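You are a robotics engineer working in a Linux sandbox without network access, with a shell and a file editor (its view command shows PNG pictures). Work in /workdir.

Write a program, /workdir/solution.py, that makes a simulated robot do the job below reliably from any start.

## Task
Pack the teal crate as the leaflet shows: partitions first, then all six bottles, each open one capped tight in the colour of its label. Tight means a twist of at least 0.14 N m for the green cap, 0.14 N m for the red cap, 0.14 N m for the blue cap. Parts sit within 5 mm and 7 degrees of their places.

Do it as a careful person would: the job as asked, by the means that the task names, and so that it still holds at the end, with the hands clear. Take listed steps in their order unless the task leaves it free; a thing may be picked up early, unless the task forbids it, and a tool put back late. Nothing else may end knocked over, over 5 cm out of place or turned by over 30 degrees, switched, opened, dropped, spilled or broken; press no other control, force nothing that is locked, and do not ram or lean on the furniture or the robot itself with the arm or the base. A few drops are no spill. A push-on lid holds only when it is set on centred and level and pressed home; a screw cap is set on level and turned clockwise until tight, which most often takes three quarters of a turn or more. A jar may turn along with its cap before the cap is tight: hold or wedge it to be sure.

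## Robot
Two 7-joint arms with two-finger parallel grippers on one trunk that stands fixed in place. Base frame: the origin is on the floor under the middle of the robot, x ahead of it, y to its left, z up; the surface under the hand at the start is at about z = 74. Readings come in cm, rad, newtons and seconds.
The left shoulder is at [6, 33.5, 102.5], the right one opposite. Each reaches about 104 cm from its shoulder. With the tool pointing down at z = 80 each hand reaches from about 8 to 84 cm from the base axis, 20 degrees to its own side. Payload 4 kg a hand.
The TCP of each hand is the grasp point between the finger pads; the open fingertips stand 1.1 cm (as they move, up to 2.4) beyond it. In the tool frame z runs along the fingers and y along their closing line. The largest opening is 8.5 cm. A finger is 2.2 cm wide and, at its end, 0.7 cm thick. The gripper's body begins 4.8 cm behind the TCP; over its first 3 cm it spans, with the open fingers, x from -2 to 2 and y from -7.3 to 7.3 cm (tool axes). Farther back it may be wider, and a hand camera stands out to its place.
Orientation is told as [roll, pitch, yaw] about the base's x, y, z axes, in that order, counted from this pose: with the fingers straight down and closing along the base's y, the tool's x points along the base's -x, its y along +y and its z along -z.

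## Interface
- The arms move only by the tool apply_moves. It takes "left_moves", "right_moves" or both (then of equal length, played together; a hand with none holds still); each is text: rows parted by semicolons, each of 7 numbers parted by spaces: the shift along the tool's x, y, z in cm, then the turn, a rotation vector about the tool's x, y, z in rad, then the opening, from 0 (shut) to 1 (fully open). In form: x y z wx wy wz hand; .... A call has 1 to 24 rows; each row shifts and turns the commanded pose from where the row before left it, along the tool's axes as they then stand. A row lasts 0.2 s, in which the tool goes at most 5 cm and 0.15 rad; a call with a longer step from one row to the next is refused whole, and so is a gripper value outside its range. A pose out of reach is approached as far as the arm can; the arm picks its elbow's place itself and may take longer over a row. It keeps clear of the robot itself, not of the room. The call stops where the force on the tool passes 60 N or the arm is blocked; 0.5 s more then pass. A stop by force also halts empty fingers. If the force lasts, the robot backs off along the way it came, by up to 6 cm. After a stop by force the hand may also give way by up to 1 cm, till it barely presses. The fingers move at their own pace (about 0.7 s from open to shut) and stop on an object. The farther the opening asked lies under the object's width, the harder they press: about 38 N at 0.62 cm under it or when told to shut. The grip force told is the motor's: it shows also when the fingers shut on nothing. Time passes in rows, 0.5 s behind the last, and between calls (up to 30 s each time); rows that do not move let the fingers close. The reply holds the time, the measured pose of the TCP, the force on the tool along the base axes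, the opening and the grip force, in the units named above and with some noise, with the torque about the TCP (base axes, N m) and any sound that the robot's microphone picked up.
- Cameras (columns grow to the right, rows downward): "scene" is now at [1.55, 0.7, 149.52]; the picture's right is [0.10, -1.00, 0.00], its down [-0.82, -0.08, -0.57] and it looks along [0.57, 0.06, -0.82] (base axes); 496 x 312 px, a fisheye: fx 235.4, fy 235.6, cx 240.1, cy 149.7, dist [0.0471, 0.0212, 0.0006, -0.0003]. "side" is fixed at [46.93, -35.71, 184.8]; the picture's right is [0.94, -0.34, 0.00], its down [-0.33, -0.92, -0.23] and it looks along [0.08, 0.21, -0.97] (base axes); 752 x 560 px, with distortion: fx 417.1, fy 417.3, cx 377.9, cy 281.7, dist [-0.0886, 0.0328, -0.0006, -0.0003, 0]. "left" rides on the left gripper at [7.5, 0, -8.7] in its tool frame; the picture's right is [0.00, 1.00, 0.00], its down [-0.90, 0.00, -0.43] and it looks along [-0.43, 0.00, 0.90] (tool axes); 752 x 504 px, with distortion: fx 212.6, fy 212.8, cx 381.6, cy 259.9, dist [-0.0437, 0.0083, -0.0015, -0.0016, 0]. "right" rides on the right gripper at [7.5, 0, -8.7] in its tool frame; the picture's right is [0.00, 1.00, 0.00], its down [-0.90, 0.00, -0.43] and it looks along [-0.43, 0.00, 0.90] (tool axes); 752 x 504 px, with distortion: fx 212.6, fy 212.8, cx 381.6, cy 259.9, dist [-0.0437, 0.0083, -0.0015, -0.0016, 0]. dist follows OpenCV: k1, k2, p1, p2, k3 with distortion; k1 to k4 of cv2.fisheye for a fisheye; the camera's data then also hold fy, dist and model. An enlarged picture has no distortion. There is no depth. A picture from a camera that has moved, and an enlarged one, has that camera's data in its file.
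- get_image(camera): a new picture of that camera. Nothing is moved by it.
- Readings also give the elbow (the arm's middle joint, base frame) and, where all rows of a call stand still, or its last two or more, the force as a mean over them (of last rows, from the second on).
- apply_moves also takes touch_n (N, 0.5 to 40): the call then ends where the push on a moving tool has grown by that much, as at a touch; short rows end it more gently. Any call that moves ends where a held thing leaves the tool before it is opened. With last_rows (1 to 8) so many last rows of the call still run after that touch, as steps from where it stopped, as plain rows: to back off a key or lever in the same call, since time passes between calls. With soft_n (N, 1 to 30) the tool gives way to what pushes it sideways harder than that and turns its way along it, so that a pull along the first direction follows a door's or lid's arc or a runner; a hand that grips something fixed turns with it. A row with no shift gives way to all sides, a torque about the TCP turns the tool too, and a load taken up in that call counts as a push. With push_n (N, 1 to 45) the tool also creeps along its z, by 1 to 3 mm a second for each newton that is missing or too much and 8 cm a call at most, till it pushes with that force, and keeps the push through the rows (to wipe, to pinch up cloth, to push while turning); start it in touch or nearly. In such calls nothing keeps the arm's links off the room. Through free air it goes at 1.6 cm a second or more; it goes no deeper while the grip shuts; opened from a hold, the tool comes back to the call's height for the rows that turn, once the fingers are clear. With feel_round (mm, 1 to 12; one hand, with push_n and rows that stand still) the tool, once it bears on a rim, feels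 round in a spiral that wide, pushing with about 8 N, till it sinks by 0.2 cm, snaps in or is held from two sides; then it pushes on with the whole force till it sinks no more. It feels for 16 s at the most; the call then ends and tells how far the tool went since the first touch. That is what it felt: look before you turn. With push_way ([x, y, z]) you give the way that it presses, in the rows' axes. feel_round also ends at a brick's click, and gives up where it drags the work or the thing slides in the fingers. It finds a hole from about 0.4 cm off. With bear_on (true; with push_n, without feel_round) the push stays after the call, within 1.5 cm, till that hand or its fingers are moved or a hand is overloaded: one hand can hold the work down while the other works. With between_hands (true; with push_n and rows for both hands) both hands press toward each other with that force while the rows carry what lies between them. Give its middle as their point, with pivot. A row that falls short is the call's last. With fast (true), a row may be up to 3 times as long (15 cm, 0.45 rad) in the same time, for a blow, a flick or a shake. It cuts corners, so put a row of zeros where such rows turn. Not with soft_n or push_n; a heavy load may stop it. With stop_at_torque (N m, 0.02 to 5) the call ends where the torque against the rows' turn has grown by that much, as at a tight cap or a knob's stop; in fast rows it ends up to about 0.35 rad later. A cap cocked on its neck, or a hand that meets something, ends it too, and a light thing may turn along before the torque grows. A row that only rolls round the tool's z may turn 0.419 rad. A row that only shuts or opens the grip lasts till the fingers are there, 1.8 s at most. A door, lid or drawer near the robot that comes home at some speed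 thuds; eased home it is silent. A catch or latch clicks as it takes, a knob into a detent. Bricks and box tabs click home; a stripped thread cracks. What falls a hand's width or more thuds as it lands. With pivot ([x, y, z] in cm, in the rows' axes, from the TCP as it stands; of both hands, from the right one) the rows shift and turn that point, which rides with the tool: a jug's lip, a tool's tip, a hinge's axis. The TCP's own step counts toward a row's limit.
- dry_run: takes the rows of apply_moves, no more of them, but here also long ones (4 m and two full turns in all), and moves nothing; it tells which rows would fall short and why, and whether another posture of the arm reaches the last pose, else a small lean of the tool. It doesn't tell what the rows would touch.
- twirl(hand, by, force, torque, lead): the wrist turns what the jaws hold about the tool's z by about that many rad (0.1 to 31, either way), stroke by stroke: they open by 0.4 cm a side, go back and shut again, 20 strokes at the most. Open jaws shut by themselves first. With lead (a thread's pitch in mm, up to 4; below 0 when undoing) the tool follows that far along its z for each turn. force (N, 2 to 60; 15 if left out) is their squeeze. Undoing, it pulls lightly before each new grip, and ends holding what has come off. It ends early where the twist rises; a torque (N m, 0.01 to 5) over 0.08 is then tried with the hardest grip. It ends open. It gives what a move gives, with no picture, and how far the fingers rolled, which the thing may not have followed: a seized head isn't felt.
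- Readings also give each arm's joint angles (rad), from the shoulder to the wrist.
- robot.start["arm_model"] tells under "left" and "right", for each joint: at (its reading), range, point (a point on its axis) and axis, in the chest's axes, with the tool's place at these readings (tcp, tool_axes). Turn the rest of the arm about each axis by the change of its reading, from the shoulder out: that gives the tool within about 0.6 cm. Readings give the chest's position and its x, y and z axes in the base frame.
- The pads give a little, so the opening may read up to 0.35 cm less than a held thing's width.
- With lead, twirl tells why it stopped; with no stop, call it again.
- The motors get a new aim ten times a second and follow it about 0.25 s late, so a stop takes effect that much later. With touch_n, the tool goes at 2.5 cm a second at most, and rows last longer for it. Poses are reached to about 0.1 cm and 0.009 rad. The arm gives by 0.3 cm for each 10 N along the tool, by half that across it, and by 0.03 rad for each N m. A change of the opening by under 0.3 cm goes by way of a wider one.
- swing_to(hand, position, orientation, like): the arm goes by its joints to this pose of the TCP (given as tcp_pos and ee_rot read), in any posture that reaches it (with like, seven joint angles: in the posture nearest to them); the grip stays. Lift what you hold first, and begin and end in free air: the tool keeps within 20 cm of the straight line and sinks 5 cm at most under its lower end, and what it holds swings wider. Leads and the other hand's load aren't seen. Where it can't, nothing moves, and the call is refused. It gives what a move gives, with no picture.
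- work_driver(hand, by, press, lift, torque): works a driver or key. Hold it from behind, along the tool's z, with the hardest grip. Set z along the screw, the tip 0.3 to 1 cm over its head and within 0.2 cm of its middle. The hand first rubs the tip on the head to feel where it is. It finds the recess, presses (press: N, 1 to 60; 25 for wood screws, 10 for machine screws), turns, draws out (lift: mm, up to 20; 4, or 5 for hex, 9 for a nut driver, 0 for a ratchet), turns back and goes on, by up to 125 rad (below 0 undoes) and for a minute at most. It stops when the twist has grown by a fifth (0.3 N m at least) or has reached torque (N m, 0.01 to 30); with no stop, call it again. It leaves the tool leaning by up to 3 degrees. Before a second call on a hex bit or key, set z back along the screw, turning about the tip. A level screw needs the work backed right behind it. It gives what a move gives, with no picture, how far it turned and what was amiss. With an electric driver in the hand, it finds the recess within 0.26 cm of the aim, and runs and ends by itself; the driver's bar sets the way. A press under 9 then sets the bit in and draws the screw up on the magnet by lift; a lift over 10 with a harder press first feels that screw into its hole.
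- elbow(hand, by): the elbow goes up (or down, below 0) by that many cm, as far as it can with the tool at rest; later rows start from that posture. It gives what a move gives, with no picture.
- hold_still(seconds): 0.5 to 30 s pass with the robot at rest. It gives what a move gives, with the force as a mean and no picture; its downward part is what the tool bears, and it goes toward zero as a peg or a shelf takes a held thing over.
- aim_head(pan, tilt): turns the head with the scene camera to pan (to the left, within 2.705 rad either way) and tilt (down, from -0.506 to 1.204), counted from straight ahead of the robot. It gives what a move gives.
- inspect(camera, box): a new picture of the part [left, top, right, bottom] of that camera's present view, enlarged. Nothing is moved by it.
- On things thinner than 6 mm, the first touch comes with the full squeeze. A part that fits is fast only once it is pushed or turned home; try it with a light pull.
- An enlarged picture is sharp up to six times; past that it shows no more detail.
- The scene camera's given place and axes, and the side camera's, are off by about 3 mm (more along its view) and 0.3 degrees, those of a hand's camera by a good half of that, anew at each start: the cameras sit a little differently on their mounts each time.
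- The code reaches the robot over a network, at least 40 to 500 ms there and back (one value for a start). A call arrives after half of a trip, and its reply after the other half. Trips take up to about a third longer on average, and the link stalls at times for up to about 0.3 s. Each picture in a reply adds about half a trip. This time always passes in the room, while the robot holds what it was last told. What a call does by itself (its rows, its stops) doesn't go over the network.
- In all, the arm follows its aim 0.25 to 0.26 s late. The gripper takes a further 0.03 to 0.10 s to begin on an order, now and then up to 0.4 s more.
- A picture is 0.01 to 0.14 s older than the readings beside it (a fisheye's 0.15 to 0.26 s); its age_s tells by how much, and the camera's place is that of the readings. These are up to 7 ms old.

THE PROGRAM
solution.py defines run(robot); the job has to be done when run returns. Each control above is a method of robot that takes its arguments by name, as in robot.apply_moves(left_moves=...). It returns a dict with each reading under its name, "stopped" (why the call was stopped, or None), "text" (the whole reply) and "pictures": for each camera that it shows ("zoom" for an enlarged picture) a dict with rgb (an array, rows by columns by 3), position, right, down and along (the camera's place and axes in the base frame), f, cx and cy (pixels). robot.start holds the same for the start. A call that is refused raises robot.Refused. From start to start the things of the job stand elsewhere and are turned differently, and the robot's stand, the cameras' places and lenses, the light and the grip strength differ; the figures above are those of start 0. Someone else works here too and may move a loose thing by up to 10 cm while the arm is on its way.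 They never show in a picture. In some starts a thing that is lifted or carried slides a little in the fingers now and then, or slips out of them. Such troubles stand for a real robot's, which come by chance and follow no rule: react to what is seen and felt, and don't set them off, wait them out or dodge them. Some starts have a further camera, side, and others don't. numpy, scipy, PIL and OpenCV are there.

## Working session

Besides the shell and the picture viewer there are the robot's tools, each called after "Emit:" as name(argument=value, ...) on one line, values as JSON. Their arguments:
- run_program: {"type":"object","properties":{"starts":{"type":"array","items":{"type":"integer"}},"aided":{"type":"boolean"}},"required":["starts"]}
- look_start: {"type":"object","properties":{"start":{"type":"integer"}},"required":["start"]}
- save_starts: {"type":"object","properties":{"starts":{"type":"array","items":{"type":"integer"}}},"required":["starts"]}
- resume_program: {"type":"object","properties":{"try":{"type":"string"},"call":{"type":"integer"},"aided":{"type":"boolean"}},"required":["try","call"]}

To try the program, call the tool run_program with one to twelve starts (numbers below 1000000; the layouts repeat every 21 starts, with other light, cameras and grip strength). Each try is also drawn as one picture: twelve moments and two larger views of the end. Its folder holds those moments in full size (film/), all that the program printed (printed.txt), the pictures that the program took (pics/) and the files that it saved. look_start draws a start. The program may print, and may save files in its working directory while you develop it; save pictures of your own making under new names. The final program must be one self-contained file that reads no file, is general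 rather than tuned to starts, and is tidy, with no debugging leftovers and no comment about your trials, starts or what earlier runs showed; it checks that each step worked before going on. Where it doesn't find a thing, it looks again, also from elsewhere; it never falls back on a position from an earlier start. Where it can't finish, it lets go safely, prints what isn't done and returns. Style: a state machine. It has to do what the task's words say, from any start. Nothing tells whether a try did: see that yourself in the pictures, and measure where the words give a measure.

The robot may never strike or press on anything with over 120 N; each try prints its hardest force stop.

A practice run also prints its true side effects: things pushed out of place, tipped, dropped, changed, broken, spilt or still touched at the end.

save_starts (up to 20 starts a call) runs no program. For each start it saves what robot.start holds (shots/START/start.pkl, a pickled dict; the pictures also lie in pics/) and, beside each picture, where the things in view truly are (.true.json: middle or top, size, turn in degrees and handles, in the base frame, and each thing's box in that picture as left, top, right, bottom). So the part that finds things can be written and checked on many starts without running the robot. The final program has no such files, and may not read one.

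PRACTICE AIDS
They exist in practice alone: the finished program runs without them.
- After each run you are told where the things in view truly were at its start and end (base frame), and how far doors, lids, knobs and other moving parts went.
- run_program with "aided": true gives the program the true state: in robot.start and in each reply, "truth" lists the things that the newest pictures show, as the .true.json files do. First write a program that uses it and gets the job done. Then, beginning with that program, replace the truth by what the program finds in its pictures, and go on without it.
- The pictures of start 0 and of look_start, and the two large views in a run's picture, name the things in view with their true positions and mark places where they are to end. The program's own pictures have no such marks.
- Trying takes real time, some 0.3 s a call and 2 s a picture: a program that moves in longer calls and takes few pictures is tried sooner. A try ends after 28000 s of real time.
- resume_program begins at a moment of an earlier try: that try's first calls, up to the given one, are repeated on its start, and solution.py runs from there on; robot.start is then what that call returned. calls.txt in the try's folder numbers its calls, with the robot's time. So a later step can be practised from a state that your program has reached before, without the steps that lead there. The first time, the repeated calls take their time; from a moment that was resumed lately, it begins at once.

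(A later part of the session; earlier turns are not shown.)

```bash
cd /workdir; cat src/3b_eyes.py
```

```text
def ring_middle(picture, point):
    """Where, near the point, lies the middle of the rings that a bottle's mouth shows from straight above."""
    offsets = np.arange(-0.6, 0.61, 0.03)
    middles = point + grid(offsets, offsets, [0])
    rings = np.array([ring(radius, 0, 28) for radius in np.arange(0.7, 1.7, 0.035)])
    colours = picture.read(cv2.GaussianBlur(picture.rgb, None, 1.5), middles[:, None, None] + rings)[0]
    steps = np.tanh(15 * np.diff(colours, axis=1)).mean(2)
    return middles[(steps ** 2).sum((1, 2)).argmax()]


# The least score with which a thing counts as found, the same where it is expected and seen steeply from above,
# and how far from a frame its outline is looked for.
SURE = {"leaflet": 0.15, "crate": 0.3, "holder": 0.2, "plate": 0.3, "bottle": 0.14, "cap": 0.22}
LIKELY = {"crate": 0.2, "holder": 0.2, "plate": 0.15, "bottle": 0.055, "cap": 0.16}
SPREAD = {"leaflet": (0.6, 0.6, 0, 0, 0, 0.04), "crate": (0.6, 0.6, 0, 0, 0, 0.06), "holder": (0.6, 0.6, 0, 0, 0, 0.06),
          "plate": (0.3, 0.1, 0, 0, 0, 0.005), "bottle": (0.4, 0.4, 0, 0, 0, 0), "cap": (0.4, 0.4, 0, 0, 0, 0)}
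GROOVED, SEATED = 0.38, 0.42    # the least scores for a partition in a groove of the holder, and down in the crate
WORKSPACE = (38, 94), (-64, 58)


def places(thing, reach=None):
    """Frames on the table, all over it or within reach of the thing, so close together that none is missed."""
    step = 1.2 if thing.round else 2.0
    if reach is None:
        xs, ys = (np.arange(*span, step) for span in WORKSPACE)
    else:
        xs, ys = thing.position[:2, None] + step * np.arange(-(reach // step), reach // step + 1)
    yaw = -np.pi / 2 if thing.frame is None else pose_of(thing.frame)[5]
    x, y, yaw = grid(xs, ys, [0] if thing.round else yaw + np.arange(-6, 6) * np.pi / 12).T
    return at(x, y, TABLE, yaw=yaw)


class Eyes:
    """Takes the pictures and keeps the things' frames up to date."""

    def __init__(self, robot, arms, things):
        self.robot, self.arms, self.things = robot, {arm.name: arm for arm in arms}, things
        self.lenses = dict(robot.start["pictures"])
        self.mounts = {arm.name: np.linalg.inv(frame(arm.pose)) @ camera_frame(self.lenses[arm.name]) for arm in arms}
        self.corrections = {arm.name: np.eye(4) for arm in arms}
        self.head_shift = np.zeros(3)
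        self.table_colours = {}
        robot.aim_head(pan=0.0, tilt=0.9)
        self.lenses["scene"] = robot.get_image(camera="scene")["pictures"]["scene"]

    # Pictures

    def box(self, camera, points):
        """The part of a camera's view in which the points lie."""
        lens, arm = self.lenses[camera], self.arms.get(camera)
        local = carried(np.linalg.inv(frame(arm.pose) @ self.mounts[camera] if arm else camera_frame(lens)), points)
        radius = np.minimum(np.arctan2(norm(local[:, :2]), local[:, 2]), 1.2)
        if lens.get("model") != "fisheye":
            radius = np.tan(radius)
        radius *= 1 + lens["dist"][0] * radius ** 2 + lens["dist"][1] * radius ** 4
        pixels = local[:, :2] * (lens["f"] * radius / norm(local[:, :2]))[:, None] + (lens["cx"], lens["cy"])
        size = np.array(lens["rgb"].shape[1::-1]) - 1
        low = np.clip(pixels.min(0), 0, size - 40)
        return [int(value) for value in (*low, *np.clip(pixels.max(0), low + 40, size))]

    def robot_solids(self, camera):
        """The parts of the robot that may be in a camera's way."""
        solids, cube = [], grid(*[(-6, 6)] * 3)
        for name, arm in self.arms.items():
            solids += [carried(frame(arm.pose), grid(*box) * (1, side, 1))
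                       for box in hand_boxes(arm.width)[:4 if name == camera else None] for side in (1, -1)]
            if name != camera:
                solids += [point + cube for point in arm.links(arm.joints)]
        return solids

    def picture(self, camera, points):
        """An enlarged picture of the points, with its colours relative to the table's."""
        arm = self.arms.get(camera)
        data = (arm or self.arms["left"]).call("inspect", camera=camera, box=self.box(camera, points))["pictures"]["zoom"]
        place = camera_frame(data)
        if arm:
            mount = self.mounts[camera]
            place[:3, 3] = arm.pose[:3] + place[:3, :3] @ mount[:3, :3].T @ mount[:3, 3]
            place = place @ self.corrections[camera]
        else:
            place[:3, 3] += self.head_shift
        picture = Picture(data, place, self.robot_solids(camera))
        colour = picture.table_colour()
        if colour is not None:
            self.table_colours[camera] = colour
        picture.rgb /= self.table_colours.get(camera, 170.0)
        return picture

    def overview(self, camera, ys=WORKSPACE[1]):
        return self.picture(camera, grid(np.linspace(*WORKSPACE[0], 5), np.linspace(*ys, 7), (TABLE, CLEAR)))

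    def head_views(self):
        return [self.overview("scene", ys) for ys in ((WORKSPACE[1][0], 6), (-10, WORKSPACE[1][1]))]

    def mask(self, pictures, thing):
        """Marks what the other things hide of the given one."""
        solids, lookalikes = [], []
        for other in self.things:
            if other.frame is None or other is thing or other.bottle and other.packed:
                continue
            if other is not thing.bottle or not thing.packed:
                (lookalikes if other.colour == thing.colour else solids).extend(other.solids())
        for picture in pictures:
            picture.hide_behind(solids, lookalikes)

    # Calibration

    def calibrate_hand(self, arm, pictures, crate):
        """Finds how the hand's camera sits on its mount, from pictures of the crate from several sides."""
        def place(change, picture):
            return picture.camera @ np.linalg.inv(picture.camera @ frame(change[6:])) @ crate.frame @ frame(change[:6])

        self.mask(pictures, crate)
        fit = align(crate.pieces(), pictures, place, [0.3, 0.3, 0, 0, 0, 0.015] + [0.17] * 3 + [0.003] * 3)
        if fit.quality < 0.6:
            raise Trouble(f"its pictures from the {arm.name} hand do not agree")
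        self.corrections[arm.name] = self.corrections[arm.name] @ frame(fit.change[6:])
        self.put(crate, crate.frame @ frame(fit.change[:6]))

    def calibrate_head(self, crate):
        pictures = [self.picture("scene", crate.surroundings(8))]
        self.mask(pictures, crate)
        seen = seek(crate.pieces(), pictures, places(crate, 2), SPREAD["crate"])
        if seen.score > SURE["crate"]:
            self.head_shift += crate.position - seen.frame[:3, 3]

    # Finding things

    def put(self, thing, place):
        """Notes a thing's new frame; what stands in it has moved along."""
        for part in self.things:
            if part.base is thing and part.frame is not None:
                part.frame = place @ np.linalg.inv(thing.frame) @ part.frame
        thing.frame = place

    def find(self, thing, pictures, frames, least=SURE):
        """Looks for the thing near the given frames. Tells whether it is there."""
        self.mask(pictures, thing)
        return self.accept(thing, seek(thing.pieces(), pictures, frames, SPREAD[thing.kind]), least[thing.kind])

    def accept(self, thing, seen, least):
        if seen.score > least:
            self.put(thing, seen.frame)
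        return seen.score > least

    def find_tumbled(self, thing, pictures, points):
        """Looks for a part that may lie any way round, at the given points. Tells whether it is there."""
        self.mask(pictures, thing)
        if not self.accept(thing, seek_tumbled(thing, pictures, points), 1.2 * SURE[thing.kind]):
            return False
        ways = sorted((thing.frame, thing.frame @ at(z=thing.height, roll=np.pi)), key=lambda way: -way[2, 2])
        if thing.kind == "cap":
            thing.frame = ways[int(unevenness(pictures, carried(ways[0], thing.plain_patch())) > 0.22)]
        elif thing.kind == "plate":
            thing.frame = min(ways, key=lambda way: slottedness(pictures, thing, way))
        thing.rest()
        return True

    def find_plates(self, pictures, holder):
        """Looks for the missing partitions, the long one first, in those grooves of the holder that are free."""
        def best(plate, groove):
            x, y = grid(np.arange(-8.4, 8.5, 0.2), groove + np.arange(-0.6, 0.7, 0.2)).T
            return seek(plate.pieces(), pictures, holder.frame @ at(x, y, GROOVE_FLOOR), SPREAD["plate"])

        taken = np.array([np.linalg.solve(holder.frame, thing.frame)[1, 3]
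                          for thing in self.things if thing.base is holder])
        plates = [thing for thing in self.things if thing.kind == "plate" and thing.frame is None]
        for plate in plates:
            plate.base = holder
        self.mask(pictures, plates[0])
        shorts = {groove: best(plates[-1], groove) for groove in GROOVES if (abs(taken - groove) > 1.5).all()}
        for plate in plates:
            seen = {groove: best(plate, groove) for groove in shorts}
            groove = max(seen, key=lambda groove: seen[groove].score)
            if self.accept(plate, seen[groove], max(GROOVED, 0.7 * shorts[groove].score)):
                del shorts[groove]
            else:
                plate.lose()

    def locate(self, arm, thing):
        """Looks closely at a thing where it is thought to be, if need be with the head too. Tells whether it is there."""
        in_holder, pictures = thing.base and not thing.packed, []
        view = np.vstack([thing.base.surroundings(2), thing.surroundings(0.8)]) if in_holder else thing.surroundings(2.5)
        for camera in (arm.name, "scene"):
            pictures.append(self.picture(camera, view))
            if in_holder and not self.find(thing.base, pictures, places(thing.base, 2), LIKELY):
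                continue
            self.mask(pictures, thing)
            pieces, fallen = thing.pieces(), thing.fallen
            spread, pivot = (np.repeat((0.3, 0.03), 3), thing.middle) if fallen else (np.array(SPREAD[thing.kind]), None)
            seen = [sight(pieces, pictures, thing.frame, share * spread, pivot)
                    for share in (0.5, 1.2, 3.0)[:3 if fallen else 1 + thing.round]]
            if thing.base is None and not fallen:
                seen.append(seek(pieces, pictures, places(thing, 2.5), spread))
            least = SEATED if thing.kind == "plate" and thing.packed else LIKELY[thing.kind]
            if self.accept(thing, surest(seen), least):
                if fallen:
                    thing.rest()
                return True
        return False

    def locate_mouth(self, arm, bottle):
        """Finds the mouth of an open bottle that stands right under the hand's camera."""
        mouth = bottle.position + (0, 0, 13.0)
        bottle.frame = at(*ring_middle(self.picture(arm.name, mouth + ring(3, 0)), mouth) - (0, 0, 13.0))

    def refresh(self, arm):
        """Looks over the table and follows the loose things that have been moved. Tells whether there were any."""
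        pictures, moved = [self.overview("scene"), self.overview(arm.name)], False
        for thing in self.things:
            if thing.frame is not None and thing.base is None and thing is not arm.load and not thing.fallen:
                self.mask(pictures, thing)
                before, frames = thing.frame, places(thing, 12)
                here, *around = colour_scores(thing.pieces(), np.vstack([before[None], frames]), pictures)
                gone = here < 0.8 * max(around) and (thing.kind != "cap" or here < 0.2)
                if gone and self.find(thing, pictures, frames):
                    moved |= distance(before, thing.frame) > 1
        return moved

    def in_hand(self, arm, hold):
        """The hand's frame in that of its load, as seen. A partition shows only its edge to the hand that holds it."""
        load, hand = arm.load, frame(arm.pose)
        cameras, swing = (self.lenses.keys() - {"side"}, 0.08) if load.kind == "plate" else ([arm.name], 0.02)
        pictures = [self.picture(camera, load.surroundings(2)) for camera in sorted(cameras)]
        self.mask(pictures, load)
        seen = sight(load.pieces(), pictures, hand @ np.linalg.inv(hold), (0.15, 0.03, 0.5, 0, swing, 0),
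                     hand @ at(z=-1.4))
        return np.linalg.inv(seen.frame) @ hand
```

```bash
cd /workdir; cat src/4_plan.py
```

```text
# ---------------------------------------------------------------------------------------------- planning

YAWS = np.arange(24) * TURN / 24
WIDE = {"plate": 2.6, "bottle": 6.0, "cap": 5.4}        # opening with which a thing is approached
SKIM = {"plate": 9.0, "bottle": 3.0, "cap": 2.5}      # how high over the bare table a thing is carried
STRIDE = 2.0                                            # from one pose to the next on its way
SLACK = 0.75                                            # how much wider than a thing the fingers let go of it
SHOULDER_WIDTH, SHOULDER_HEIGHT = 3.45, 11.14           # where a bottle is held against the twist of its cap


def holds_of(thing):
    """Ways to hold a thing, as frames of the hand in the thing's frame, and what speaks against each."""
    tips = fingertips(thing.width)
    if thing.kind == "plate":
        offsets = (0.0,) if thing.length > 3 * PITCH - 1 else (-PITCH / 2, PITCH / 2)
        offset, lean = grid(offsets, np.radians((0, -15, 15, -28, 28, -40, 40))).T
        pinch = at(x=offset, z=PLATE_HEIGHT - 1.9 + 1.6 * abs(lean), pitch=-lean)
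    elif thing.kind == "bottle":
        lean = np.radians((0, 10, 18, 26, 34, 42, 50))
        pinch = at(z=12.9 + 0.9 * lean, pitch=-lean)
    else:
        lean = np.radians((0, -8, 8, -16, 16, -24, 24, -32))
        pinch = at(z=0.3 + 1.1 * np.sin(abs(lean)) + 0.8 * np.cos(lean), pitch=-lean)
    return pinch @ at(z=tips - 0.8), 4 * lean ** 2 + 0.5 * abs(lean)


def stands_of(thing, base, may_tip):
    """The frames that are as good as the given one for the thing, and what speaks against each."""
    if thing.kind != "plate":
        return at(*base[:3, 3], yaw=YAWS), np.zeros(len(YAWS))
    yaw, tip = grid((0, np.pi), (0, -0.05, 0.05, -0.1, 0.1, -0.15, 0.15, -0.2, 0.2) if may_tip else [0]).T
    return base @ at(z=0.7, roll=tip, yaw=yaw) @ at(z=-0.7), 60 * tip ** 2 + 80 * np.maximum(abs(tip) - 0.1, 0)


def crowding(poses, opening, obstacles):
    gaps = clearance(poses, opening, obstacles)
    return np.where(gaps > 0, 4 * np.maximum(1 - gaps, 0) ** 2, np.inf)


def descents(arm, stands, holds, rise):
    """For each stand and hold: the hand's pose aloft over the stand, a given rise above it, and at it."""
    low = arm.unwound(pose_of(stands @ holds).reshape(-1, 6))
    near = low.copy()
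    near[:, :3] += rise * np.broadcast_to(stands, (stands @ holds).shape)[..., :3, 2].reshape(-1, 3)
    return np.stack([arm.aloft(near, 10 - rise), near, low], 1)


def rate_descents(arm, routes, opening, obstacles, joints=None):
    postures, cost = arm.rehearse(routes, joints)
    possible = np.isfinite(cost)
    if possible.any():
        low, above = routes[possible, -1], routes[possible, -2]
        cost[possible] += np.max([crowding(poses, opening, obstacles) for poses in (low, (low + above) / 2, above)], 0)
    return postures, cost


def pick_routes(arm, thing, stands, holds):
    routes = descents(arm, stands, holds, rise=4.2)
    if thing.kind == "plate":
        routes[:, 1] = arm.eased(routes[:, 1], reach=72.0)
    return routes


def place_routes(arm, thing, seats, holds):
    return descents(arm, seats, holds, rise=entry_height(thing) + 0.6)


def entry_height(thing):
    """How far above its seat a thing comes into the crate or onto its bottle."""
    return 14.0 - CAP_HOME if thing.kind == "cap" else CRATE_RIM - CRATE_FLOOR


def strokes(yaws, cost, limit=3.0):
    """For poses round a cap: how many steps a hand can turn clockwise from each, and their mean cost."""
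    order = np.argsort(yaws)
    counts, total = np.zeros(len(yaws), int), np.array(cost)
    for before, index in zip(order, order[1:]):
        if max(cost[before], cost[index]) < cost.min() + limit:
            counts[index], total[index] = counts[before] + 1, total[before] + cost[index]
    return counts, total / (counts + 1)


def rate_places(arm, thing, routes, obstacles, joints=None):
    """The cost of each route to a seat, for one hold; a cap also needs room to be turned."""
    cost = rate_descents(arm, routes, thing.width + SLACK, obstacles, joints)[1]
    if thing.kind == "cap":
        for part in np.split(np.arange(len(routes)), len(routes) // len(YAWS)):
            counts, mean = strokes(routes[part, -1, 5], cost[part])
            cost[part] = np.where(counts >= 3, mean + 8 / np.maximum(counts, 1), np.inf)
    return cost


@dataclass
class Grasp:
    cost: float
    arm: Arm
    hold: np.ndarray            # the hand in the frame of the thing
    width: float                # of the thing between the fingers
    opening: float              # with which they come
    route: np.ndarray           # poses on the way to the thing, the last of them round it
    joints: np.ndarray          # the posture at the first of them


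def cheapest(plans):
    return min((plan for plan in plans if plan and np.isfinite(plan.cost)), key=lambda plan: plan.cost, default=None)


def plan_transfer(arms, thing, seat, things):
    """The best hand and grasp to bring a thing from where it is to the seat, or None."""
    holds, hold_cost = holds_of(thing)
    stands, stand_cost = stands_of(thing, thing.frame, may_tip=True)
    seats = stands_of(thing, seat, may_tip=False)[0]
    plans = []
    for arm in arms:
        picks = pick_routes(arm, thing, stands[None], holds[:, None])
        pick_cost = rate_descents(arm, picks, WIDE[thing.kind], skins(things, thing))[1].reshape(len(holds), -1)
        pick_cost += stand_cost
        if np.isinf(pick_cost).all():
            continue
        places = place_routes(arm, thing, seats[None], holds[:, None])
        place_cost = rate_places(arm, thing, places, skins(things, thing, thing.bottle)).reshape(len(holds), -1)
        picks, places = picks.reshape(len(holds), -1, 3, 6), places.reshape(len(holds), -1, 3, 6)
        total = (hold_cost[:, None, None] + pick_cost[:, :, None] + place_cost[:, None]
                 + 0.08 * abs(picks[:, :, None, 2, 5] - places[:, None, :, 2, 5]))
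        hold, stand, place = np.unravel_index(np.argsort(total, axis=None)[:60], total.shape)
        postures, strain = arm.rehearse(np.hstack([picks[hold, stand][:, (0, 1, 2, 1, 0)], places[hold, place]]))
        cost = total[hold, stand, place] + strain
        best = cost.argmin()
        plans.append(Grasp(cost[best], arm, holds[hold[best]], thing.width, WIDE[thing.kind],
                           picks[hold[best], stand[best]], postures[best, 0]))
    return cheapest(plans)


def relief(things, margin, points):
    """How high over the table the things stand within the margin round each of the points."""
    def cells(spots):
        return np.int32(np.rint(2 * spots[..., :2])) + np.int32((0, 200))

    heights, size = np.zeros((400, 400), np.float32), 1 + 2 * int(2 * margin)
    for skin in sorted((thing.skin() for thing in things), key=lambda skin: skin[:, 2].max()):
        cv2.fillConvexPoly(heights, cv2.convexHull(cells(skin)), skin[:, 2].max() - TABLE)
    heights = cv2.dilate(heights, cv2.getStructuringElement(cv2.MORPH_ELLIPSE, (size, size)))
    return heights[cells(points)[..., 1], cells(points)[..., 0]]


def way_round(arm, goal, things):
    """The corners of a short way for the arm's load to the goal that leads over as few things as it can."""
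    start = arm.load.position[:2]
    nodes = grid(np.arange(44, 82, 3), np.arange(-54, 50, 3))
    reach = max(norm([start, goal] - arm.shoulder[:2]).max(), 66)
    nodes = nodes[(norm(nodes - start) + norm(nodes - goal) < norm(goal - start) + 22)
                  & (norm(nodes - arm.shoulder[:2]) < reach + 1)]
    nodes = np.vstack([start, goal, nodes])
    legs = nodes - nodes[:, None]
    passed = nodes[:, None, None] + np.linspace(0, 1, 40)[:, None] * legs[:, :, None]
    cost = norm(legs) * (1 + relief(things, 4 + 0.3 * arm.load.length, passed).mean(2)) + 2
    onward, corners = dijkstra(cost, indices=1, return_predecessors=True)[1], [0]
    while corners[-1] != 1:
        corners.append(onward[corners[-1]])
    return nodes[corners]


def way_over(arm, corners, yaw, obstacles):
    """Poses that carry the arm's load along the corners and to the yaw, and its height over the table in each.

    The load stays low wherever it can, so that it comes to no harm if it slips.
    """
    load = arm.load
    x, y = np.vstack([corners[:1]] + [np.linspace(start, end, int(norm(end - start) / STRIDE) + 2)[1:]
                                      for start, end in zip(corners, corners[1:])]).T
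    yaws = np.linspace(arm.aim[5], yaw, len(x))

    def poses():
        result = pose_of(at(x, y, TABLE + heights, yaw=yaws - pose_of(arm.hold)[5]) @ arm.hold)
        result[:, 5] = yaws + wrapped(result[:, 5] - yaws)
        return arm.eased(result, reach=72.7)

    around = carried(np.linalg.inv(at(x, y, TABLE, yaw=yaws)), obstacles)
    near = np.hypot(np.maximum(abs(around[..., 0]) - load.length / 2, 0), around[..., 1]) < (1.6 if load.length else 3.3)
    heights = np.maximum((near * (around[..., 2] + (2.2 if load.length else 1.5))).max(1), SKIM[load.kind])
    cramped = heights < CLEAR - TABLE
    while cramped.any():
        cramped[cramped] = clearance(poses()[cramped], load.width, obstacles) < 1.0
        heights += 2 * cramped
        cramped &= heights < CLEAR - TABLE
    heights = ndimage.grey_closing(ndimage.maximum_filter1d(heights, 3), 5)
    return poses(), heights


def plan_carry(arm, route, things):
    """Poses that bring the arm's load over the end of the route, with its heights, or None if the arm cannot."""
    others = [thing for thing in things if thing.frame is not None and thing is not arm.load]
    corners = way_round(arm, (frame(route[-1]) @ np.linalg.inv(arm.hold))[:2, 3], others)
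    for corners in (corners, corners[[0, -1]]):
        poses, heights = way_over(arm, corners, route[-1, 5], skins(others))
        if np.isfinite(arm.rehearse(np.vstack([poses[::2], poses[-1:], route[1:]])[None], arm.joints)[1][0]):
            return poses, heights
    return None


def plan_delivery(arm, seat, things):
    """The best route that sets the arm's load on the seat, and the poses and heights on the way there."""
    load = arm.load
    routes = place_routes(arm, load, stands_of(load, seat, may_tip=False)[0], arm.hold)
    cost = rate_places(arm, load, routes, skins(things, load, load.bottle), arm.joints)
    cost += 0.08 * abs(routes[:, 2, 5] - arm.aim[5])
    for best in np.argsort(cost)[:min(4, np.isfinite(cost).sum())]:
        way = plan_carry(arm, routes[best], things)
        if way:
            return routes[best], *way
    raise Trouble("the hand cannot bring it to its place")


def lookout(arm, point, turn, height, back=0.0):
    """A pose over the point; with a turn of 0 the camera is on the side of the shoulder, with pi beyond the point."""
    out = point[:2] - arm.shoulder[:2]
    yaw = np.arctan2(out[1], out[0]) + turn
    spot = point[:2] - 2 * out / norm(out) - back * np.array([np.cos(yaw), np.sin(yaw)])
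    return arm.eased(np.array([*spot, TABLE + height, 0, 0, yaw]))


def over_mouth(arm, bottle, camera):
    """A pose, at the arm's present yaw, that puts the camera (a point in the hand's frame) over the bottle."""
    pose = np.array([*bottle.position + (0, 0, 19.5), 0, 0, arm.aim[5]])
    for _ in range(3):
        pose[:2] += bottle.position[:2] - carried(frame(arm.eased(pose)), camera[None])[0, :2]
    return arm.eased(pose)


def about_axis(pose, point, angles):
    """The pose turned by each of the angles about the upright axis through the point."""
    angles = np.asarray(angles, float)
    result = pose_of(at(*point, yaw=angles) @ at(*-np.asarray(point)) @ frame(pose))
    result[..., 5] = pose[5] + angles
    return result


def steps(first, last):
    """Angles from one to the other, a row apart."""
    return np.linspace(first, last, int(abs(last - first) / 0.13) + 2)[1:]


def free_turn(arm, point, way, obstacles):
    """How far the hand can turn from where it is, the given way round the upright axis through the point."""
    arc = about_axis(arm.aim, point, way * YAWS[1:])
    routes = arc[np.minimum.outer(*[np.arange(len(arc))] * 2)]
    cost = rate_descents(arm, routes, 2 * CAP_RADIUS + SLACK, obstacles, arm.joints)[1]
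    return way * YAWS[1] * np.cumprod(cost < 5).sum()


def closeness(candidates, other):
    """What speaks against each set of link points for being near those of the other arm."""
    apart = norm(candidates[:, :, None] - other).min((1, 2))
    return np.where(apart > 12, 0.1 * np.maximum(17 - apart, 0) ** 2, np.inf)


@dataclass
class Tightening:
    cost: float
    holder: Arm
    holder_route: np.ndarray    # poses high beside the bottle, beside it, and round its shoulder
    holder_joints: np.ndarray
    turner: Arm
    turner_route: np.ndarray    # poses high above the cap, just above it, and round it where a stroke begins
    turner_joints: np.ndarray
    stroke: float


def side_routes(arm, foot, outwards):
    """Routes that take a bottle in the crate by its shoulder from outside, and what speaks against each."""
    skew, lean, upturned = grid((0, -0.2, 0.2, -0.5, 0.5, -0.85, 0.85, -1.2, 1.2), np.radians((82, 75)), (0, 1)).T
    heading = np.arctan2(-outwards[1], -outwards[0]) + skew
    back = -4.5 * np.column_stack([np.cos(heading), np.sin(heading), np.zeros((len(heading), 4))])
    low = arm.unwound(pose_of(at(*foot[:2], foot[2] + SHOULDER_HEIGHT, pitch=lean * (2 * upturned - 1),
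                                 yaw=heading + np.pi * upturned) @ at(z=1.8)))
    high = lifted(low + back, 12.5)
    high[:, 4] *= 0.6
    from_behind = 20 * np.maximum(-np.cos(heading) - 0.2, 0)
    return np.stack([high, low + back, low], 1), abs(skew) + upturned + from_behind


def plan_tightening(arms, cap, foot, outwards, obstacles):
    """The best way for one hand to hold the bottle at the foot from the side while the other turns its cap."""
    holds, hold_cost = holds_of(cap)
    plans = []
    for holder, turner in itertools.permutations(arms):
        sides, side_cost = side_routes(holder, foot, outwards)
        side_postures, strain = rate_descents(holder, sides, SHOULDER_WIDTH + 1.0, obstacles)
        side_links = holder.links(side_postures)
        side_cost += strain + closeness(side_links.reshape(len(sides), -1, 3), turner.links(turner.rest_joints))
        tops = pick_routes(turner, cap, at(*foot[:2], foot[2] + CAP_HOME + 0.2, yaw=YAWS)[None], holds[:, None])
        top_postures, top_cost = rate_descents(turner, tops, cap.width + SLACK, obstacles)
        top_cost += np.repeat(hold_cost, len(YAWS))
        possible = np.isfinite(top_cost)
        for side in np.argsort(side_cost)[:4]:
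            if np.isinf(side_cost[side]) or not possible.any():
                break
            hand = carried(frame(sides[side, 2]), hand_skin(SHOULDER_WIDTH))
            cost = top_cost + closeness(turner.links(top_postures[:, 2]), side_links[side, 2])
            cost[possible] += crowding(tops[possible, 2], cap.width + SLACK, hand)
            for part, count in itertools.product(np.split(np.arange(len(tops)), len(holds)), (2, 3, 4)):
                order = part[np.argsort(tops[part, 2, 5])]
                worst = np.lib.stride_tricks.sliding_window_view(cost[order], count + 1).max(1)
                top = order[worst.argmin() + count]
                plans.append(Tightening(side_cost[side] + worst.min() + 3 / count,
                                        holder, sides[side], side_postures[side, 0],
                                        turner, tops[top], top_postures[top, 0], count * YAWS[1]))
    return cheapest(plans)
```

```bash
cd /workdir; cat src/4b_rescue.py
```

```text
# -------------------------------------------------------------------------- planning for what has fallen

GAPE = 1.4                      # how much wider than a fallen thing the fingers come
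STEEPEST = np.radians(63)       # how far a hand may lean down at the table


@dataclass
class Rescue:
    cost: float
    pick: Grasp
    landing: Grasp              # the hand that brings the thing upright, to the table or to its seat
    giving: Grasp = None        # both hands in mid-air, if the thing has to pass from one to the other
    taking: Grasp = None


def all_holds(thing):
    """All sorts of holds on a thing: for each sort the width, the hand's frames in the thing's, and how insecure each is."""
    if thing.kind == "plate":
        offsets = (0, -PITCH / 2, PITCH / 2, 1.5 - thing.length / 2, thing.length / 2 - 1.5)
        x, z, pitch, flip = grid(offsets, (0.1, 1.6, 4.4, 5.9), YAWS, (0, np.pi)).T
        shallow = abs(z - PLATE_HEIGHT / 2) > 2
        tips = [(thing.width, at(x, 0, z, pitch=pitch) @ at(z=-0.8, yaw=flip), 4.0 * shallow)]
        x, face, depth, lean, flip = grid(offsets, (-1, 1), (0.3, 0.7, 1.3), (0, -0.35, 0.35), (0, np.pi)).T
        tips += [(PLATE_HEIGHT - 0.15, at(x, 0, PLATE_HEIGHT / 2, roll=face * np.pi / 2)
                  @ at(z=1.1 * np.sin(abs(lean)) - depth, pitch=lean, yaw=flip), (1 + 3 * abs(lean)) / depth - 1)]
    else:
        pitch, yaw = grid(YAWS, np.arctan2(*thing.frame[2, 1::-1]) + YAWS[::2]).T
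        spots = ((thing.width, 13.3, 0.8), (4.5, 6.5, 1.2)) if thing.kind == "bottle" else (
            (thing.width, 0.8, 0.1), (thing.width, 0.8, 0.5))
        tips = [(width, at(z=z, pitch=pitch, yaw=yaw) @ at(z=-depth), 0 * yaw) for width, z, depth in spots]
    return [(width, frames @ at(z=fingertips(width)), risk) for width, frames, risk in tips]


def lean_of(hands):
    return np.arccos(np.clip(hands[..., 2, 2], -1, 1))


def off_centre(place, thing, holds):
    """What speaks against each hold for the twist that the thing's weight has on it."""
    return 0.04 * norm((place @ holds)[..., :2, 3] - (place @ at(z=thing.height / 2))[:2, 3]) ** 2


def plan_picks(arms, thing, things):
    """The best ways to take the thing as it lies; they vary after failures, so that a try is not just repeated."""
    picks, random = [], np.random.default_rng(thing.failures)
    for arm, (width, holds, risk) in itertools.product(arms, all_holds(thing)):
        lowest = carried(thing.frame @ holds, hand_skin(width, spacing=100))[..., 2].min(1)
        possible = (lean_of(thing.frame @ holds) < STEEPEST) & (lowest > TABLE - 0.2)
        holds = holds[possible]
        if len(holds):
            routes = descents(arm, thing.frame @ holds, np.eye(4), rise=4.5)
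            postures, cost = rate_descents(arm, routes, width + GAPE, skins(things))
            cost += crowding(routes[:, 2], width, skins(things, thing)) / 4
            cost += risk[possible] + 2 * lean_of(thing.frame @ holds) ** 2 + off_centre(thing.frame, thing, holds)
            cost += np.where(lean_of(holds) < STEEPEST, lean_of(holds) ** 2, 5)
            cost += random.uniform(0, max(thing.failures - 1, 0) / 2, len(cost))
            picks += [Grasp(cost[index], arm, holds[index], width, width + GAPE, routes[index], postures[index, 0])
                      for index in np.argsort(cost)[:10] if np.isfinite(cost[index])]
    return sorted(picks, key=lambda pick: pick.cost)


def plan_landing(arm, thing, hold, width, seat, things):
    """The best way to bring a partition that is held so to its seat, or anything else to a bare spot of the table."""
    obstacles = skins(things, thing)
    if thing.round:
        spots = grid(np.arange(47, 68, 3), np.arange(-40, 36, 3))
        room = np.minimum(norm(spots[:, None] - obstacles[:, :2]).min(1), 11)
        spot = spots[(norm(spots - (54, 14 * arm.side)) - 8 * room).argmin()]
        routes = descents(arm, at(*spot, TABLE, yaw=YAWS), hold, rise=3.0)
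    else:
        routes = place_routes(arm, thing, stands_of(thing, seat, may_tip=False)[0], hold)
    postures, cost = rate_descents(arm, routes, width + SLACK, obstacles)
    best = cost.argmin()
    cost = cost[best] + off_centre(np.eye(4), thing, hold) * 3 + 2 * lean_of(hold) ** 2
    return Grasp(cost, arm, hold, width, width + GAPE, routes[best], postures[best, 0])


def second_holds(thing, pick):
    """The best holds from above, with their widths, that keep clear of the thing and of the hand that has it."""
    far_up = at(z=2 * OVERHEAD)
    first = np.vstack([carried(far_up @ pick.hold @ at(z=back), hand_skin(opening, spacing=0.7))
                       for back, opening in ((0, pick.width), (0, pick.opening), (2, pick.opening), (5, pick.opening))])
    obstacles = np.vstack([first, carried(far_up @ np.linalg.inv(thing.frame), thing.skin())])
    width, holds, risk = all_holds(thing)[thing.kind == "cap"]
    holds = holds[(lean_of(holds) < 0.8) & (risk == 0)]
    cost = 3 * off_centre(np.eye(4), thing, holds) + 2 * lean_of(holds) ** 2
    cost += np.max([crowding(pose_of(far_up @ holds @ at(z=back)), width + GAPE, obstacles) for back in (0, 2, 5)], 0)
    return [(cost[index], holds[index], width) for index in np.argsort(cost)[:5] if np.isfinite(cost[index])]


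def plan_meeting(thing, pick, landing, things):
    """Where in mid-air the thing best passes from the hand that picks it up to the one that lands it."""
    random = np.random.default_rng(thing.failures)
    spots = at(*random.uniform((54, -8, OVERHEAD), (64, 8, OVERHEAD + 3), (4000, 3)).T)
    spots[:, :3, :3] = Rotation.random(len(spots), random).as_matrix()
    spots = spots @ at(z=-thing.height / 2)
    cost = np.zeros(len(spots))
    for grasp in (pick, landing):
        poses = pose_of(spots @ grasp.hold)
        cost += 2 * norm((spots @ grasp.hold)[:, :3, 2] - (-0.3, 0.75 * grasp.arm.side, 0.6)) ** 2
        cost[(abs(poses[:, 3]) > 2) | (abs(poses[:, 4]) > 1.2)] = np.inf
    likely = np.argsort(cost)[:150]
    cost, ways = cost[likely], []
    for grasp in (pick, landing):
        routes = descents(grasp.arm, spots[likely] @ grasp.hold, np.eye(4), rise=9.0)[:, 1:]
        postures, strain = rate_descents(grasp.arm, routes, grasp.opening, skins(things, thing))
        links = grasp.arm.links(postures)
        cost += strain + 0.1 * norm(postures[:, 0] - grasp.joints) ** 2
        cost += np.where(links[..., 2].min((1, 2)) > CLEAR + 8, 0, np.inf)
        ways.append((routes, postures, links[:, 1]))
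    cost += [closeness(one[None], other)[0] for one, other in zip(ways[0][2], ways[1][2])]
    best = cost.argmin()
    return [replace(grasp, cost=cost[best], route=routes[best], joints=postures[best, 0])
            for grasp, (routes, postures, _) in zip((pick, landing), ways)]


def plan_rescue(arms, thing, seat, things):
    """The best way to get the thing upright, with one hand or else with both, or None."""
    picks, plans = plan_picks(arms, thing, things), []
    for pick in [pick for pick in picks if lean_of(pick.hold) < STEEPEST][:12]:
        landing = plan_landing(pick.arm, thing, pick.hold, pick.width, seat, things)
        plans.append(Rescue(pick.cost + landing.cost, pick, landing))
    for pick in picks:
        if cheapest(plans) and cheapest(plans).cost < pick.cost + 8:
            break
        other = arms[pick.arm is arms[0]]
        landing = cheapest(replace(landing, cost=landing.cost + cost) for cost, hold, width in second_holds(thing, pick)
                           for landing in [plan_landing(other, thing, hold, width, seat, things)])
        if landing:
            giving, taking = plan_meeting(thing, pick, landing, things)
            plans.append(Rescue(pick.cost + landing.cost + giving.cost / 2 + 3, pick, landing, giving, taking))
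    return cheapest(plans)


@dataclass
class Shove:
    cost: float
    arm: Arm
    route: np.ndarray           # poses aloft, just above where the fingers set on, there, and where they end
    joints: np.ndarray
    on_top: bool                # whether they drag the thing from above rather than push it from behind


def prospect(arms, thing, shift, things):
    """What speaks against the thing as it would lie on the table after the shift."""
    moved = replace(thing)
    if thing.kind == "plate":
        moved.frame = at(*thing.middle[:3, 3], roll=np.pi / 2, yaw=pose_of(thing.frame)[5]) @ at(z=-thing.height / 2)
    moved.frame = at(*shift, TABLE - moved.skin()[:, 2].min()) @ moved.frame
    picks = plan_picks(arms, moved, [moved if other is thing else other for other in things])
    far = min(norm(moved.middle[:2, 3] - arm.shoulder[:2]) for arm in arms)
    return min(picks[0].cost if picks else 40, 40) + max(far - 66, 0) / 2 + max(48 - moved.middle[0, 3], 0) * 3


def rate_shifts(arms, thing, things):
    """Shifts along the table, and what speaks against each as the first leg of a way to a new, open spot."""
    skin, others = thing.skin(), [other for other in things if other.frame is not None and other is not thing]
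    cells = grid(*[np.arange(-21, 22)] * 2) @ at(yaw=pose_of(thing.frame)[5])[:2, :2].T
    heights = relief(others, 0, skin[:, :2] + cells[:, None]).reshape(43, 43, -1)
    overlaps = np.clip(heights + TABLE - skin[:, 2].min() - 0.3, 0, 2).mean(2)
    propped = (heights[::3, ::3] > 0).mean(2).ravel()
    nodes, shifts = grid(*[np.arange(0, 43, 3)] * 2), cells.reshape(43, 43, 2)[::3, ::3].reshape(-1, 2)
    legs, here = nodes - nodes[:, None], len(nodes) // 2
    passed = np.int32(np.rint(nodes[:, None, None] + np.linspace(0, 1, 14)[:, None] * legs[:, :, None]))
    along = overlaps[passed[..., 0], passed[..., 1]]
    cost = np.where(norm(legs) < 14, 4 + norm(legs) / 4 + 80 * (along.max(2) - along[..., 0]), np.inf)
    for trace in thing.traces:
        cost += 8 * (norm(thing.middle[:2, 3] + shifts - trace) < 2.5)
    onward, prospects = dijkstra(cost), np.full(len(nodes), 45.0)
    for goal in np.argsort(onward[here])[1:]:
        if onward[here, goal] + 6 < (onward[here] + prospects).min() and propped[goal] < 0.1:
            prospects[goal] = 200 * propped[goal] + prospect(arms, thing, shifts[goal], things)
    return np.delete(shifts, here, 0), np.delete(cost[here] + (onward + prospects).min(1), here)


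def finger_spots(thing, shift):
    """Where fingertips may set on to shift the thing: frames, what speaks against each, and which lie on it."""
    heading = np.arctan2(shift[1], shift[0])
    aside, level = grid((0, -1.2, 1.2), (0.05, HOLDER_TOP + 0.05)).T
    lines = at(*thing.middle[:2, 3], TABLE + level, yaw=heading) @ at(y=aside)
    ahead, across, above = np.moveaxis(carried(np.linalg.inv(lines), thing.skin()), 2, 0)
    behind = np.where((abs(across) < 1.3) & (above > -0.1), ahead, 0).min(1) - 2.2
    struck = ((abs(across) < 0.55) & (above > 0.15)).any(1)
    spots = [(lines[index] @ at(x=behind[index]), 2 + abs(aside[index]), False) for index in np.flatnonzero(struck)]
    if thing.kind == "plate" and abs(thing.frame[2, 1]) > 0.85:
        offsets = grid((0, -2, 2), [0], (0, -1.8, 1.8))
        points = carried(thing.middle, offsets)
        costs = norm(offsets) + 6 * (points[:, 2] - points[:, 2].min()) + 30 * norm(thing.frame[:2, 1])
        spots += [(at(*point, yaw=heading) @ at(z=0.3), cost, True) for point, cost in zip(points, costs)]
    return map(np.array, zip(*spots))


def plan_shove(arms, thing, things):
    """The best way to push or drag the thing with shut fingers to where it can be taken, or None."""
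    obstacles, plans = skins(things, thing), []
    pitch, yaw = grid((0, -0.4, 0.4), YAWS[::3]).T
    hands = at(z=1.1 * np.sin(abs(pitch)), pitch=pitch, yaw=yaw) @ at(z=fingertips(0))
    shifts, shift_costs = rate_shifts(arms, thing, things)
    shift_costs += np.random.default_rng(thing.failures).uniform(0, thing.failures / 2, len(shifts))
    for shift, shift_cost in zip(shifts[np.argsort(shift_costs)], np.sort(shift_costs)):
        if shift_cost + 2 > min([60] + [plan.cost for plan in plans]):
            break
        spots, spot_cost, on_top = finger_spots(thing, shift)
        way = np.outer(np.where(on_top, 1, 1 + 1.5 / norm(shift)), (*shift, 0, 0, 0, 0)).repeat(len(hands), 0)
        for arm in arms:
            routes = descents(arm, spots[:, None], hands, rise=4.0)
            postures, cost = rate_descents(arm, routes, 0, obstacles)
            pushes = routes[:, 2:] + way[:, None] * [[0.3], [1]]
            cost += rate_descents(arm, pushes, 0, obstacles)[1] + (spot_cost[:, None] + abs(pitch)).ravel()
            best = cost.argmin()
            plans.append(Shove(shift_cost + cost[best], arm, np.vstack([routes[best], pushes[best, 1]]),
                               postures[best, 0], on_top[best // len(hands)]))
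    return cheapest(plans)
```

```bash
cd /workdir; sed -n 1,300p src/5_job.py
```

```text
# --------------------------------------------------------------------------------------------------- job

TRIES = 14                      # for each thing
SNUG = 0.29                     # N m: the twist at which a cap counts as tight, well over the 0.14 asked for
NOTABLE = {"plate": 0.35, "bottle": 0.3, "cap": 0.12}        # a slide in the fingers that is more than noise
FEELERS = ((0, 0), (0, 0), (1, 0), (-1, 0), (0, 1), (0, -1), (2, 0), (-2, 0))       # offsets to try after a bump
LOOKOUTS = ((52, 14), (50, 42), (70, 30), (66, 4))          # spots for the left hand to search from


def shifted(route, before, after):
    """The route moved along with a thing whose frame has changed."""
    result = pose_of(after @ np.linalg.inv(before) @ frame(route))
    result[..., 5] = route[..., 5] + wrapped(result[..., 5] - route[..., 5])
    return result


class Packer:
    """The state machine: each state is a method that does one step, checks it and returns the next state."""

    def __init__(self, robot):
        readings = dict(robot.start)
        self.arms = [Arm(robot, name, readings) for name in ("left", "right")]
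        self.crate, self.holder = Thing("crate", "crate", "teal"), Thing("partition holder", "holder", "wood")
        self.parts = parts_list()
        self.things = [Thing("leaflet", "leaflet", "paper"), self.crate] + self.parts + [self.holder]
        self.eyes = Eyes(robot, self.arms, self.things)
        self.thing, self.arm = self.crate, self.arms[0]     # what is being worked on, and by which arm
        self.plan = self.rescue = self.route = self.first_sight = None
        self.misses = self.bumps = 0        # failed tries in a row to take the thing, and to insert it

    def run(self):
        state = self.survey
        for _ in range(600):
            try:
                state = state()
            except Exception as trouble:
                print(f"Trouble with the {self.thing.name}: {trouble}")
                self.thing.failures += 1
                state = self.recover
            if state is None or self.thing.failures >= TRIES:
                break
        self.finish()

    # Moving about

    def other(self, arm):
        return self.arms[arm is self.arms[0]]

    def nearer_arm(self, point):
        return min(self.arms, key=lambda arm: norm(point - arm.shoulder))

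    def travel(self, arm, pose, joints=None):
        """Takes an empty hand to the pose by a swing high over the table."""
        high = arm.aloft(pose)
        joints = arm.posture(high) if joints is None else joints
        if arm.aim[2] < ALOFT - 1:
            arm.go(arm.aloft(arm.aim))
        between = pose_of(arm.chain(np.linspace(arm.joints, joints, 12)[1:-1])[0])
        if clearance(between, arm.opening, skins(self.things)).min() < 1:
            arm.swing(arm.rest, arm.rest_joints)
        arm.swing(high, joints)
        if pose[2] < high[2] - 0.1:
            arm.go(arm.near_aim(pose))

    def park(self, arm):
        if norm(arm.aim - arm.rest) > 0.1:
            self.travel(arm, arm.rest, arm.rest_joints)
        if arm.opening < FULL_OPENING:
            arm.grip(FULL_OPENING)

    def look_down_on(self, thing, turn=1.5):
        """Brings the nearer hand over the thing, for a clear view of it."""
        arm = self.arm = self.nearer_arm(thing.position)
        self.park(self.other(arm))
        self.travel(arm, lookout(arm, thing.position, (arm.side * turn) % TURN, 26))
        arm.grip(FULL_OPENING)
        return arm

    def withdraw(self, arm):
        """Lets go and takes the hand straight out from between the things."""
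        arm.load, arm.aim = None, arm.pose
        if arm.aim[2] < ALOFT - 1:
            arm.grip(min(arm.width + SLACK, FULL_OPENING))
            arm.aim, wrist = arm.pose, frame(arm.pose)[:3, 2]
            if wrist[2] < 0.4:
                arm.go(arm.aim + (*4.5 * wrist[:2], 0, 0, 0, 0), pace=0.8)
            arm.go(lifted(arm.aim, 3), arm.aloft(arm.aim, 4), pace=(0.8, 2.5))
        arm.grip(FULL_OPENING)

    def put_down(self, arm):
        """Swings the load over the end of its grasp's route, and lowers it there until it touches."""
        arm.move(arm.overhead(arm.aim))
        arm.swing(arm.overhead(arm.grasp.route[0]), arm.grasp.joints)
        high, near, low = arm.near_aim(arm.grasp.route)
        arm.go(high)
        if not arm.move(near, pace=0.5, touch_n=4):
            arm.move(lifted(low, -0.5), pace=0.25, touch_n=3)

    def back_off(self, grasp):
        """Takes a hand away from a thing that the other one holds."""
        arm = grasp.arm
        arm.load = None
        arm.grip(grasp.opening)
        arm.go(arm.near_aim(grasp.route[0]), pace=0.8)
        self.park(arm)

    # Looking

    def locate(self, thing, arm=None):
        """Finds a thing close to where it is thought to be. Tells its frame before."""
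        before = thing.frame
        if not self.eyes.locate(arm or self.arm, thing):
            raise Trouble(f"the {thing.name} is not where it was")
        if thing.bottle and thing.packed:
            thing.bottle.frame = at(*thing.position[:2], thing.bottle.position[2])
        return before

    def views(self):
        """Sets of pictures of the whole table: first with the hands out of the way, then from more and more spots."""
        for arm in self.arms:
            self.park(arm)
        pictures = self.eyes.head_views() + [self.eyes.overview(arm.name) for arm in self.arms]
        yield pictures
        for (x, y), arm in itertools.product(LOOKOUTS, self.arms):
            self.park(self.other(arm))
            self.travel(arm, lookout(arm, np.array([x, y * arm.side]), np.pi + 1.6 * arm.side, 36))
            pictures = pictures[-2:] + [self.eyes.overview(arm.name)]
            yield pictures

    def close_ups(self, points):
        """Pictures of the points, from those of three sides that a hand can get to."""
        arm = self.arm = self.nearer_arm(points.mean(0))
        self.park(self.other(arm))
        pictures = []
        for turn in (0.9, 3.0, 5.2)[::-arm.side]:
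            with contextlib.suppress(Trouble):
                self.travel(arm, lookout(arm, points.mean(0), turn, 25, back=5))
                pictures.append(self.eyes.picture(arm.name, points))
        return pictures

    def search(self, wanted):
        """Looks for all that stands on the table, for as long as a wanted thing is missing. Tells what is missing."""
        missing = [thing for thing in self.things if thing.kind != "plate" and not thing.packed]
        for pictures in self.views():
            missing = [thing for thing in missing if not self.eyes.find(thing, pictures, places(thing))]
            if not set(missing) & set(wanted):
                break
        return missing

    def seat(self):
        """Where the present thing belongs."""
        if self.thing.bottle:
            return at(*self.thing.bottle.position) @ at(z=CAP_HOME)
        return self.crate.frame @ self.thing.seat

    def check_load(self):
        """Checks that the load is still in the fingers, and follows it where it has slid."""
        arm = self.arm
        if not arm.holding:
            raise Trouble("it slipped out of the fingers")
        slide = self.eyes.in_hand(arm, arm.grasp.hold) @ np.linalg.inv(self.first_sight)
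        slid = norm(carried(slide, arm.load.ends) - arm.load.ends).max()
        arm.hold = slide @ arm.grasp.hold if slid > NOTABLE[arm.load.kind] else arm.grasp.hold
        arm.load.frame = frame(arm.pose) @ np.linalg.inv(arm.hold)

    # States that prepare the job

    def survey(self):
        """Looks over the table for the crate."""
        if self.crate in self.search([self.crate]):
            raise Trouble("it is nowhere to be seen")
        return self.calibrate

    def calibrate(self):
        """Learns how the cameras sit on their mounts, from views of the crate from several sides."""
        for arm in self.arms:
            pictures = []
            for turn, height in ((0.7, 28), (2.2, 19), (4.1, 28), (5.6, 19))[::-arm.side]:
                self.travel(arm, lookout(arm, self.crate.position, turn, height))
                if not pictures:
                    self.locate(self.crate, arm)
                pictures.append(self.eyes.picture(arm.name, self.crate.surroundings(1.5)))
            self.eyes.calibrate_hand(arm, pictures, self.crate)
            self.park(arm)
        self.eyes.calibrate_head(self.crate)
        return self.choose_side

    def choose_side(self):
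        """The crate is alike both ways round: the open bottles go to the side where the hands can tighten them."""
        def cost(side):
            model = [Thing("crate", "crate", "teal", frame=side)] + parts_list()
            for part in model[1:]:
                part.frame, part.capped = side @ part.seat, True
            fixed = [thing for thing in model + self.things[:1] if thing.kind != "cap"]
            plans = [plan_tightening(self.arms, cap, cap.bottle.position, -side[:3, 1], skins(fixed, cap.bottle))
                     for cap in model if cap.kind == "cap"]
            return sum(plan.cost if plan else 100 for plan in plans)

        self.search([thing for thing in self.things if thing.kind not in ("leaflet", "plate")])
        sides = [side for side in (self.crate.frame, self.crate.frame @ at(yaw=np.pi)) if side[0, 1] > -0.5]
        self.crate.frame = min(sides, key=cost) if len(sides) > 1 else sides[0]
        return self.choose_part

    def choose_part(self):
        """Takes the parts in the leaflet's order, and then the caps that are still to be tightened."""
        for self.thing in self.parts:
            if self.thing.round and self.thing.frame is None and not self.thing.failures:
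                return self.find_fallen
        for self.thing in self.parts:
            if self.thing.frame is None:
                return self.find_partitions if self.thing.kind == "plate" else self.find_fallen
            if not self.thing.packed:
                return self.approach
        for self.thing in self.parts:
            if self.thing.kind == "cap" and not self.thing.tight:
                return self.hold_bottle
        return self.inspect_work

    def find_partitions(self):
        """Finds from above how the holder is turned and which partition stands in which groove."""
        if self.holder.frame is None:
            raise Trouble("its holder is nowhere to be seen")
        arm = self.look_down_on(self.holder, 1.5 + 0.7 * (self.thing.failures % 3))
        pictures = [self.eyes.picture(arm.name, self.holder.surroundings(7))]
        if not self.eyes.find(self.holder, pictures, places(self.holder, 6)):
            raise Trouble("its holder is not where it was")
        self.eyes.find_plates(pictures + [self.eyes.picture(arm.name, self.holder.surroundings(3))], self.holder)
        return self.find_fallen if self.thing.frame is None else self.approach

    # States that bring a part to its place

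    def approach(self):
        """Brings a hand over the thing and looks whether it is still there."""
        thing, before = self.thing, self.thing.frame
        direct = None if thing.fallen else plan_transfer(self.arms, thing, self.seat(), self.things)
        self.rescue = None if direct else plan_rescue(self.arms, thing, self.seat(), self.things)
        if not direct and (not self.rescue or self.misses > 1):
            return self.shove
        plan = self.plan = direct or self.rescue.pick
        arm = self.arm = plan.arm
        self.park(self.other(arm))
        self.travel(arm, plan.route[0], plan.joints)
        if self.eyes.refresh(arm):
            return self.approach
        if not thing.fallen:
            self.locate(thing)
        if distance(before, thing.frame) > 1.5:
            return self.approach
        plan.route = arm.near_aim(shifted(plan.route, before, thing.frame))
        return self.grasp

    def grasp(self):
        """Looks once more from just above the thing, then goes down round it and shuts the fingers."""
        arm, thing, plan = self.arm, self.thing, self.plan
        arm.go(plan.route[1], opening=plan.opening)
        before = self.locate(thing)
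        if distance(before, thing.frame) > 1:
            return self.approach
        plan.route = shifted(plan.route, before, thing.frame)
        arm.go(plan.route[1])
        self.misses += 1
        if arm.move(plan.route[2], pace=0.35, touch_n=4):
            raise Trouble("the fingers met something on the way down")
        arm.settle(plan.route[2])
        thing.base = None
        arm.take(thing, plan)
        self.misses = self.bumps = 0
        return self.lift_fallen if self.rescue else self.lift

    def lift(self):
        """Notes how the thing looks in the fingers, and lifts it off."""
        arm, (_, near, low) = self.arm, self.plan.route
        arm.wait()
        self.first_sight = self.eyes.in_hand(arm, arm.hold) if self.thing.round else arm.hold
        arm.go(near if self.thing.kind == "plate" else lifted(low, SKIM[self.thing.kind]), pace=0.6)
        return self.carry

    def carry(self):
        """Carries the thing a stretch of its way, and looks ahead before the next one."""
        arm = self.arm
        if self.thing.round or not arm.holding:
            self.check_load()
        self.eyes.refresh(arm)
        self.route, poses, heights = plan_delivery(arm, self.seat(), self.things)
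        stops = [index for index in range(4, min(10, len(poses) - 5)) if heights[index:index + 2].max() < 4]
        arm.go(*poses[:stops[-1] + 1 if stops else None], pace=STRIDE + 0.1)
        return self.carry if stops else self.line_up

    def line_up(self):
        """Looks where exactly the thing's place is, and brings it right over that."""
        arm, thing, seat, hover = self.arm, self.thing, self.seat(), self.arm.aim
        goal = frame(self.route[2]) @ np.linalg.inv(arm.hold)
        self.check_load()
        if not self.eyes.locate(arm, self.crate) and not self.eyes.refresh(arm):
            raise Trouble("the crate is not where it was")
        if distance(seat, self.seat()) > 1.2:
            return self.carry
        if thing.kind == "cap":
            arm.go(lifted(hover, 2), over_mouth(arm, thing.bottle, self.eyes.mounts[arm.name][:3, 3]), pace=2)
```

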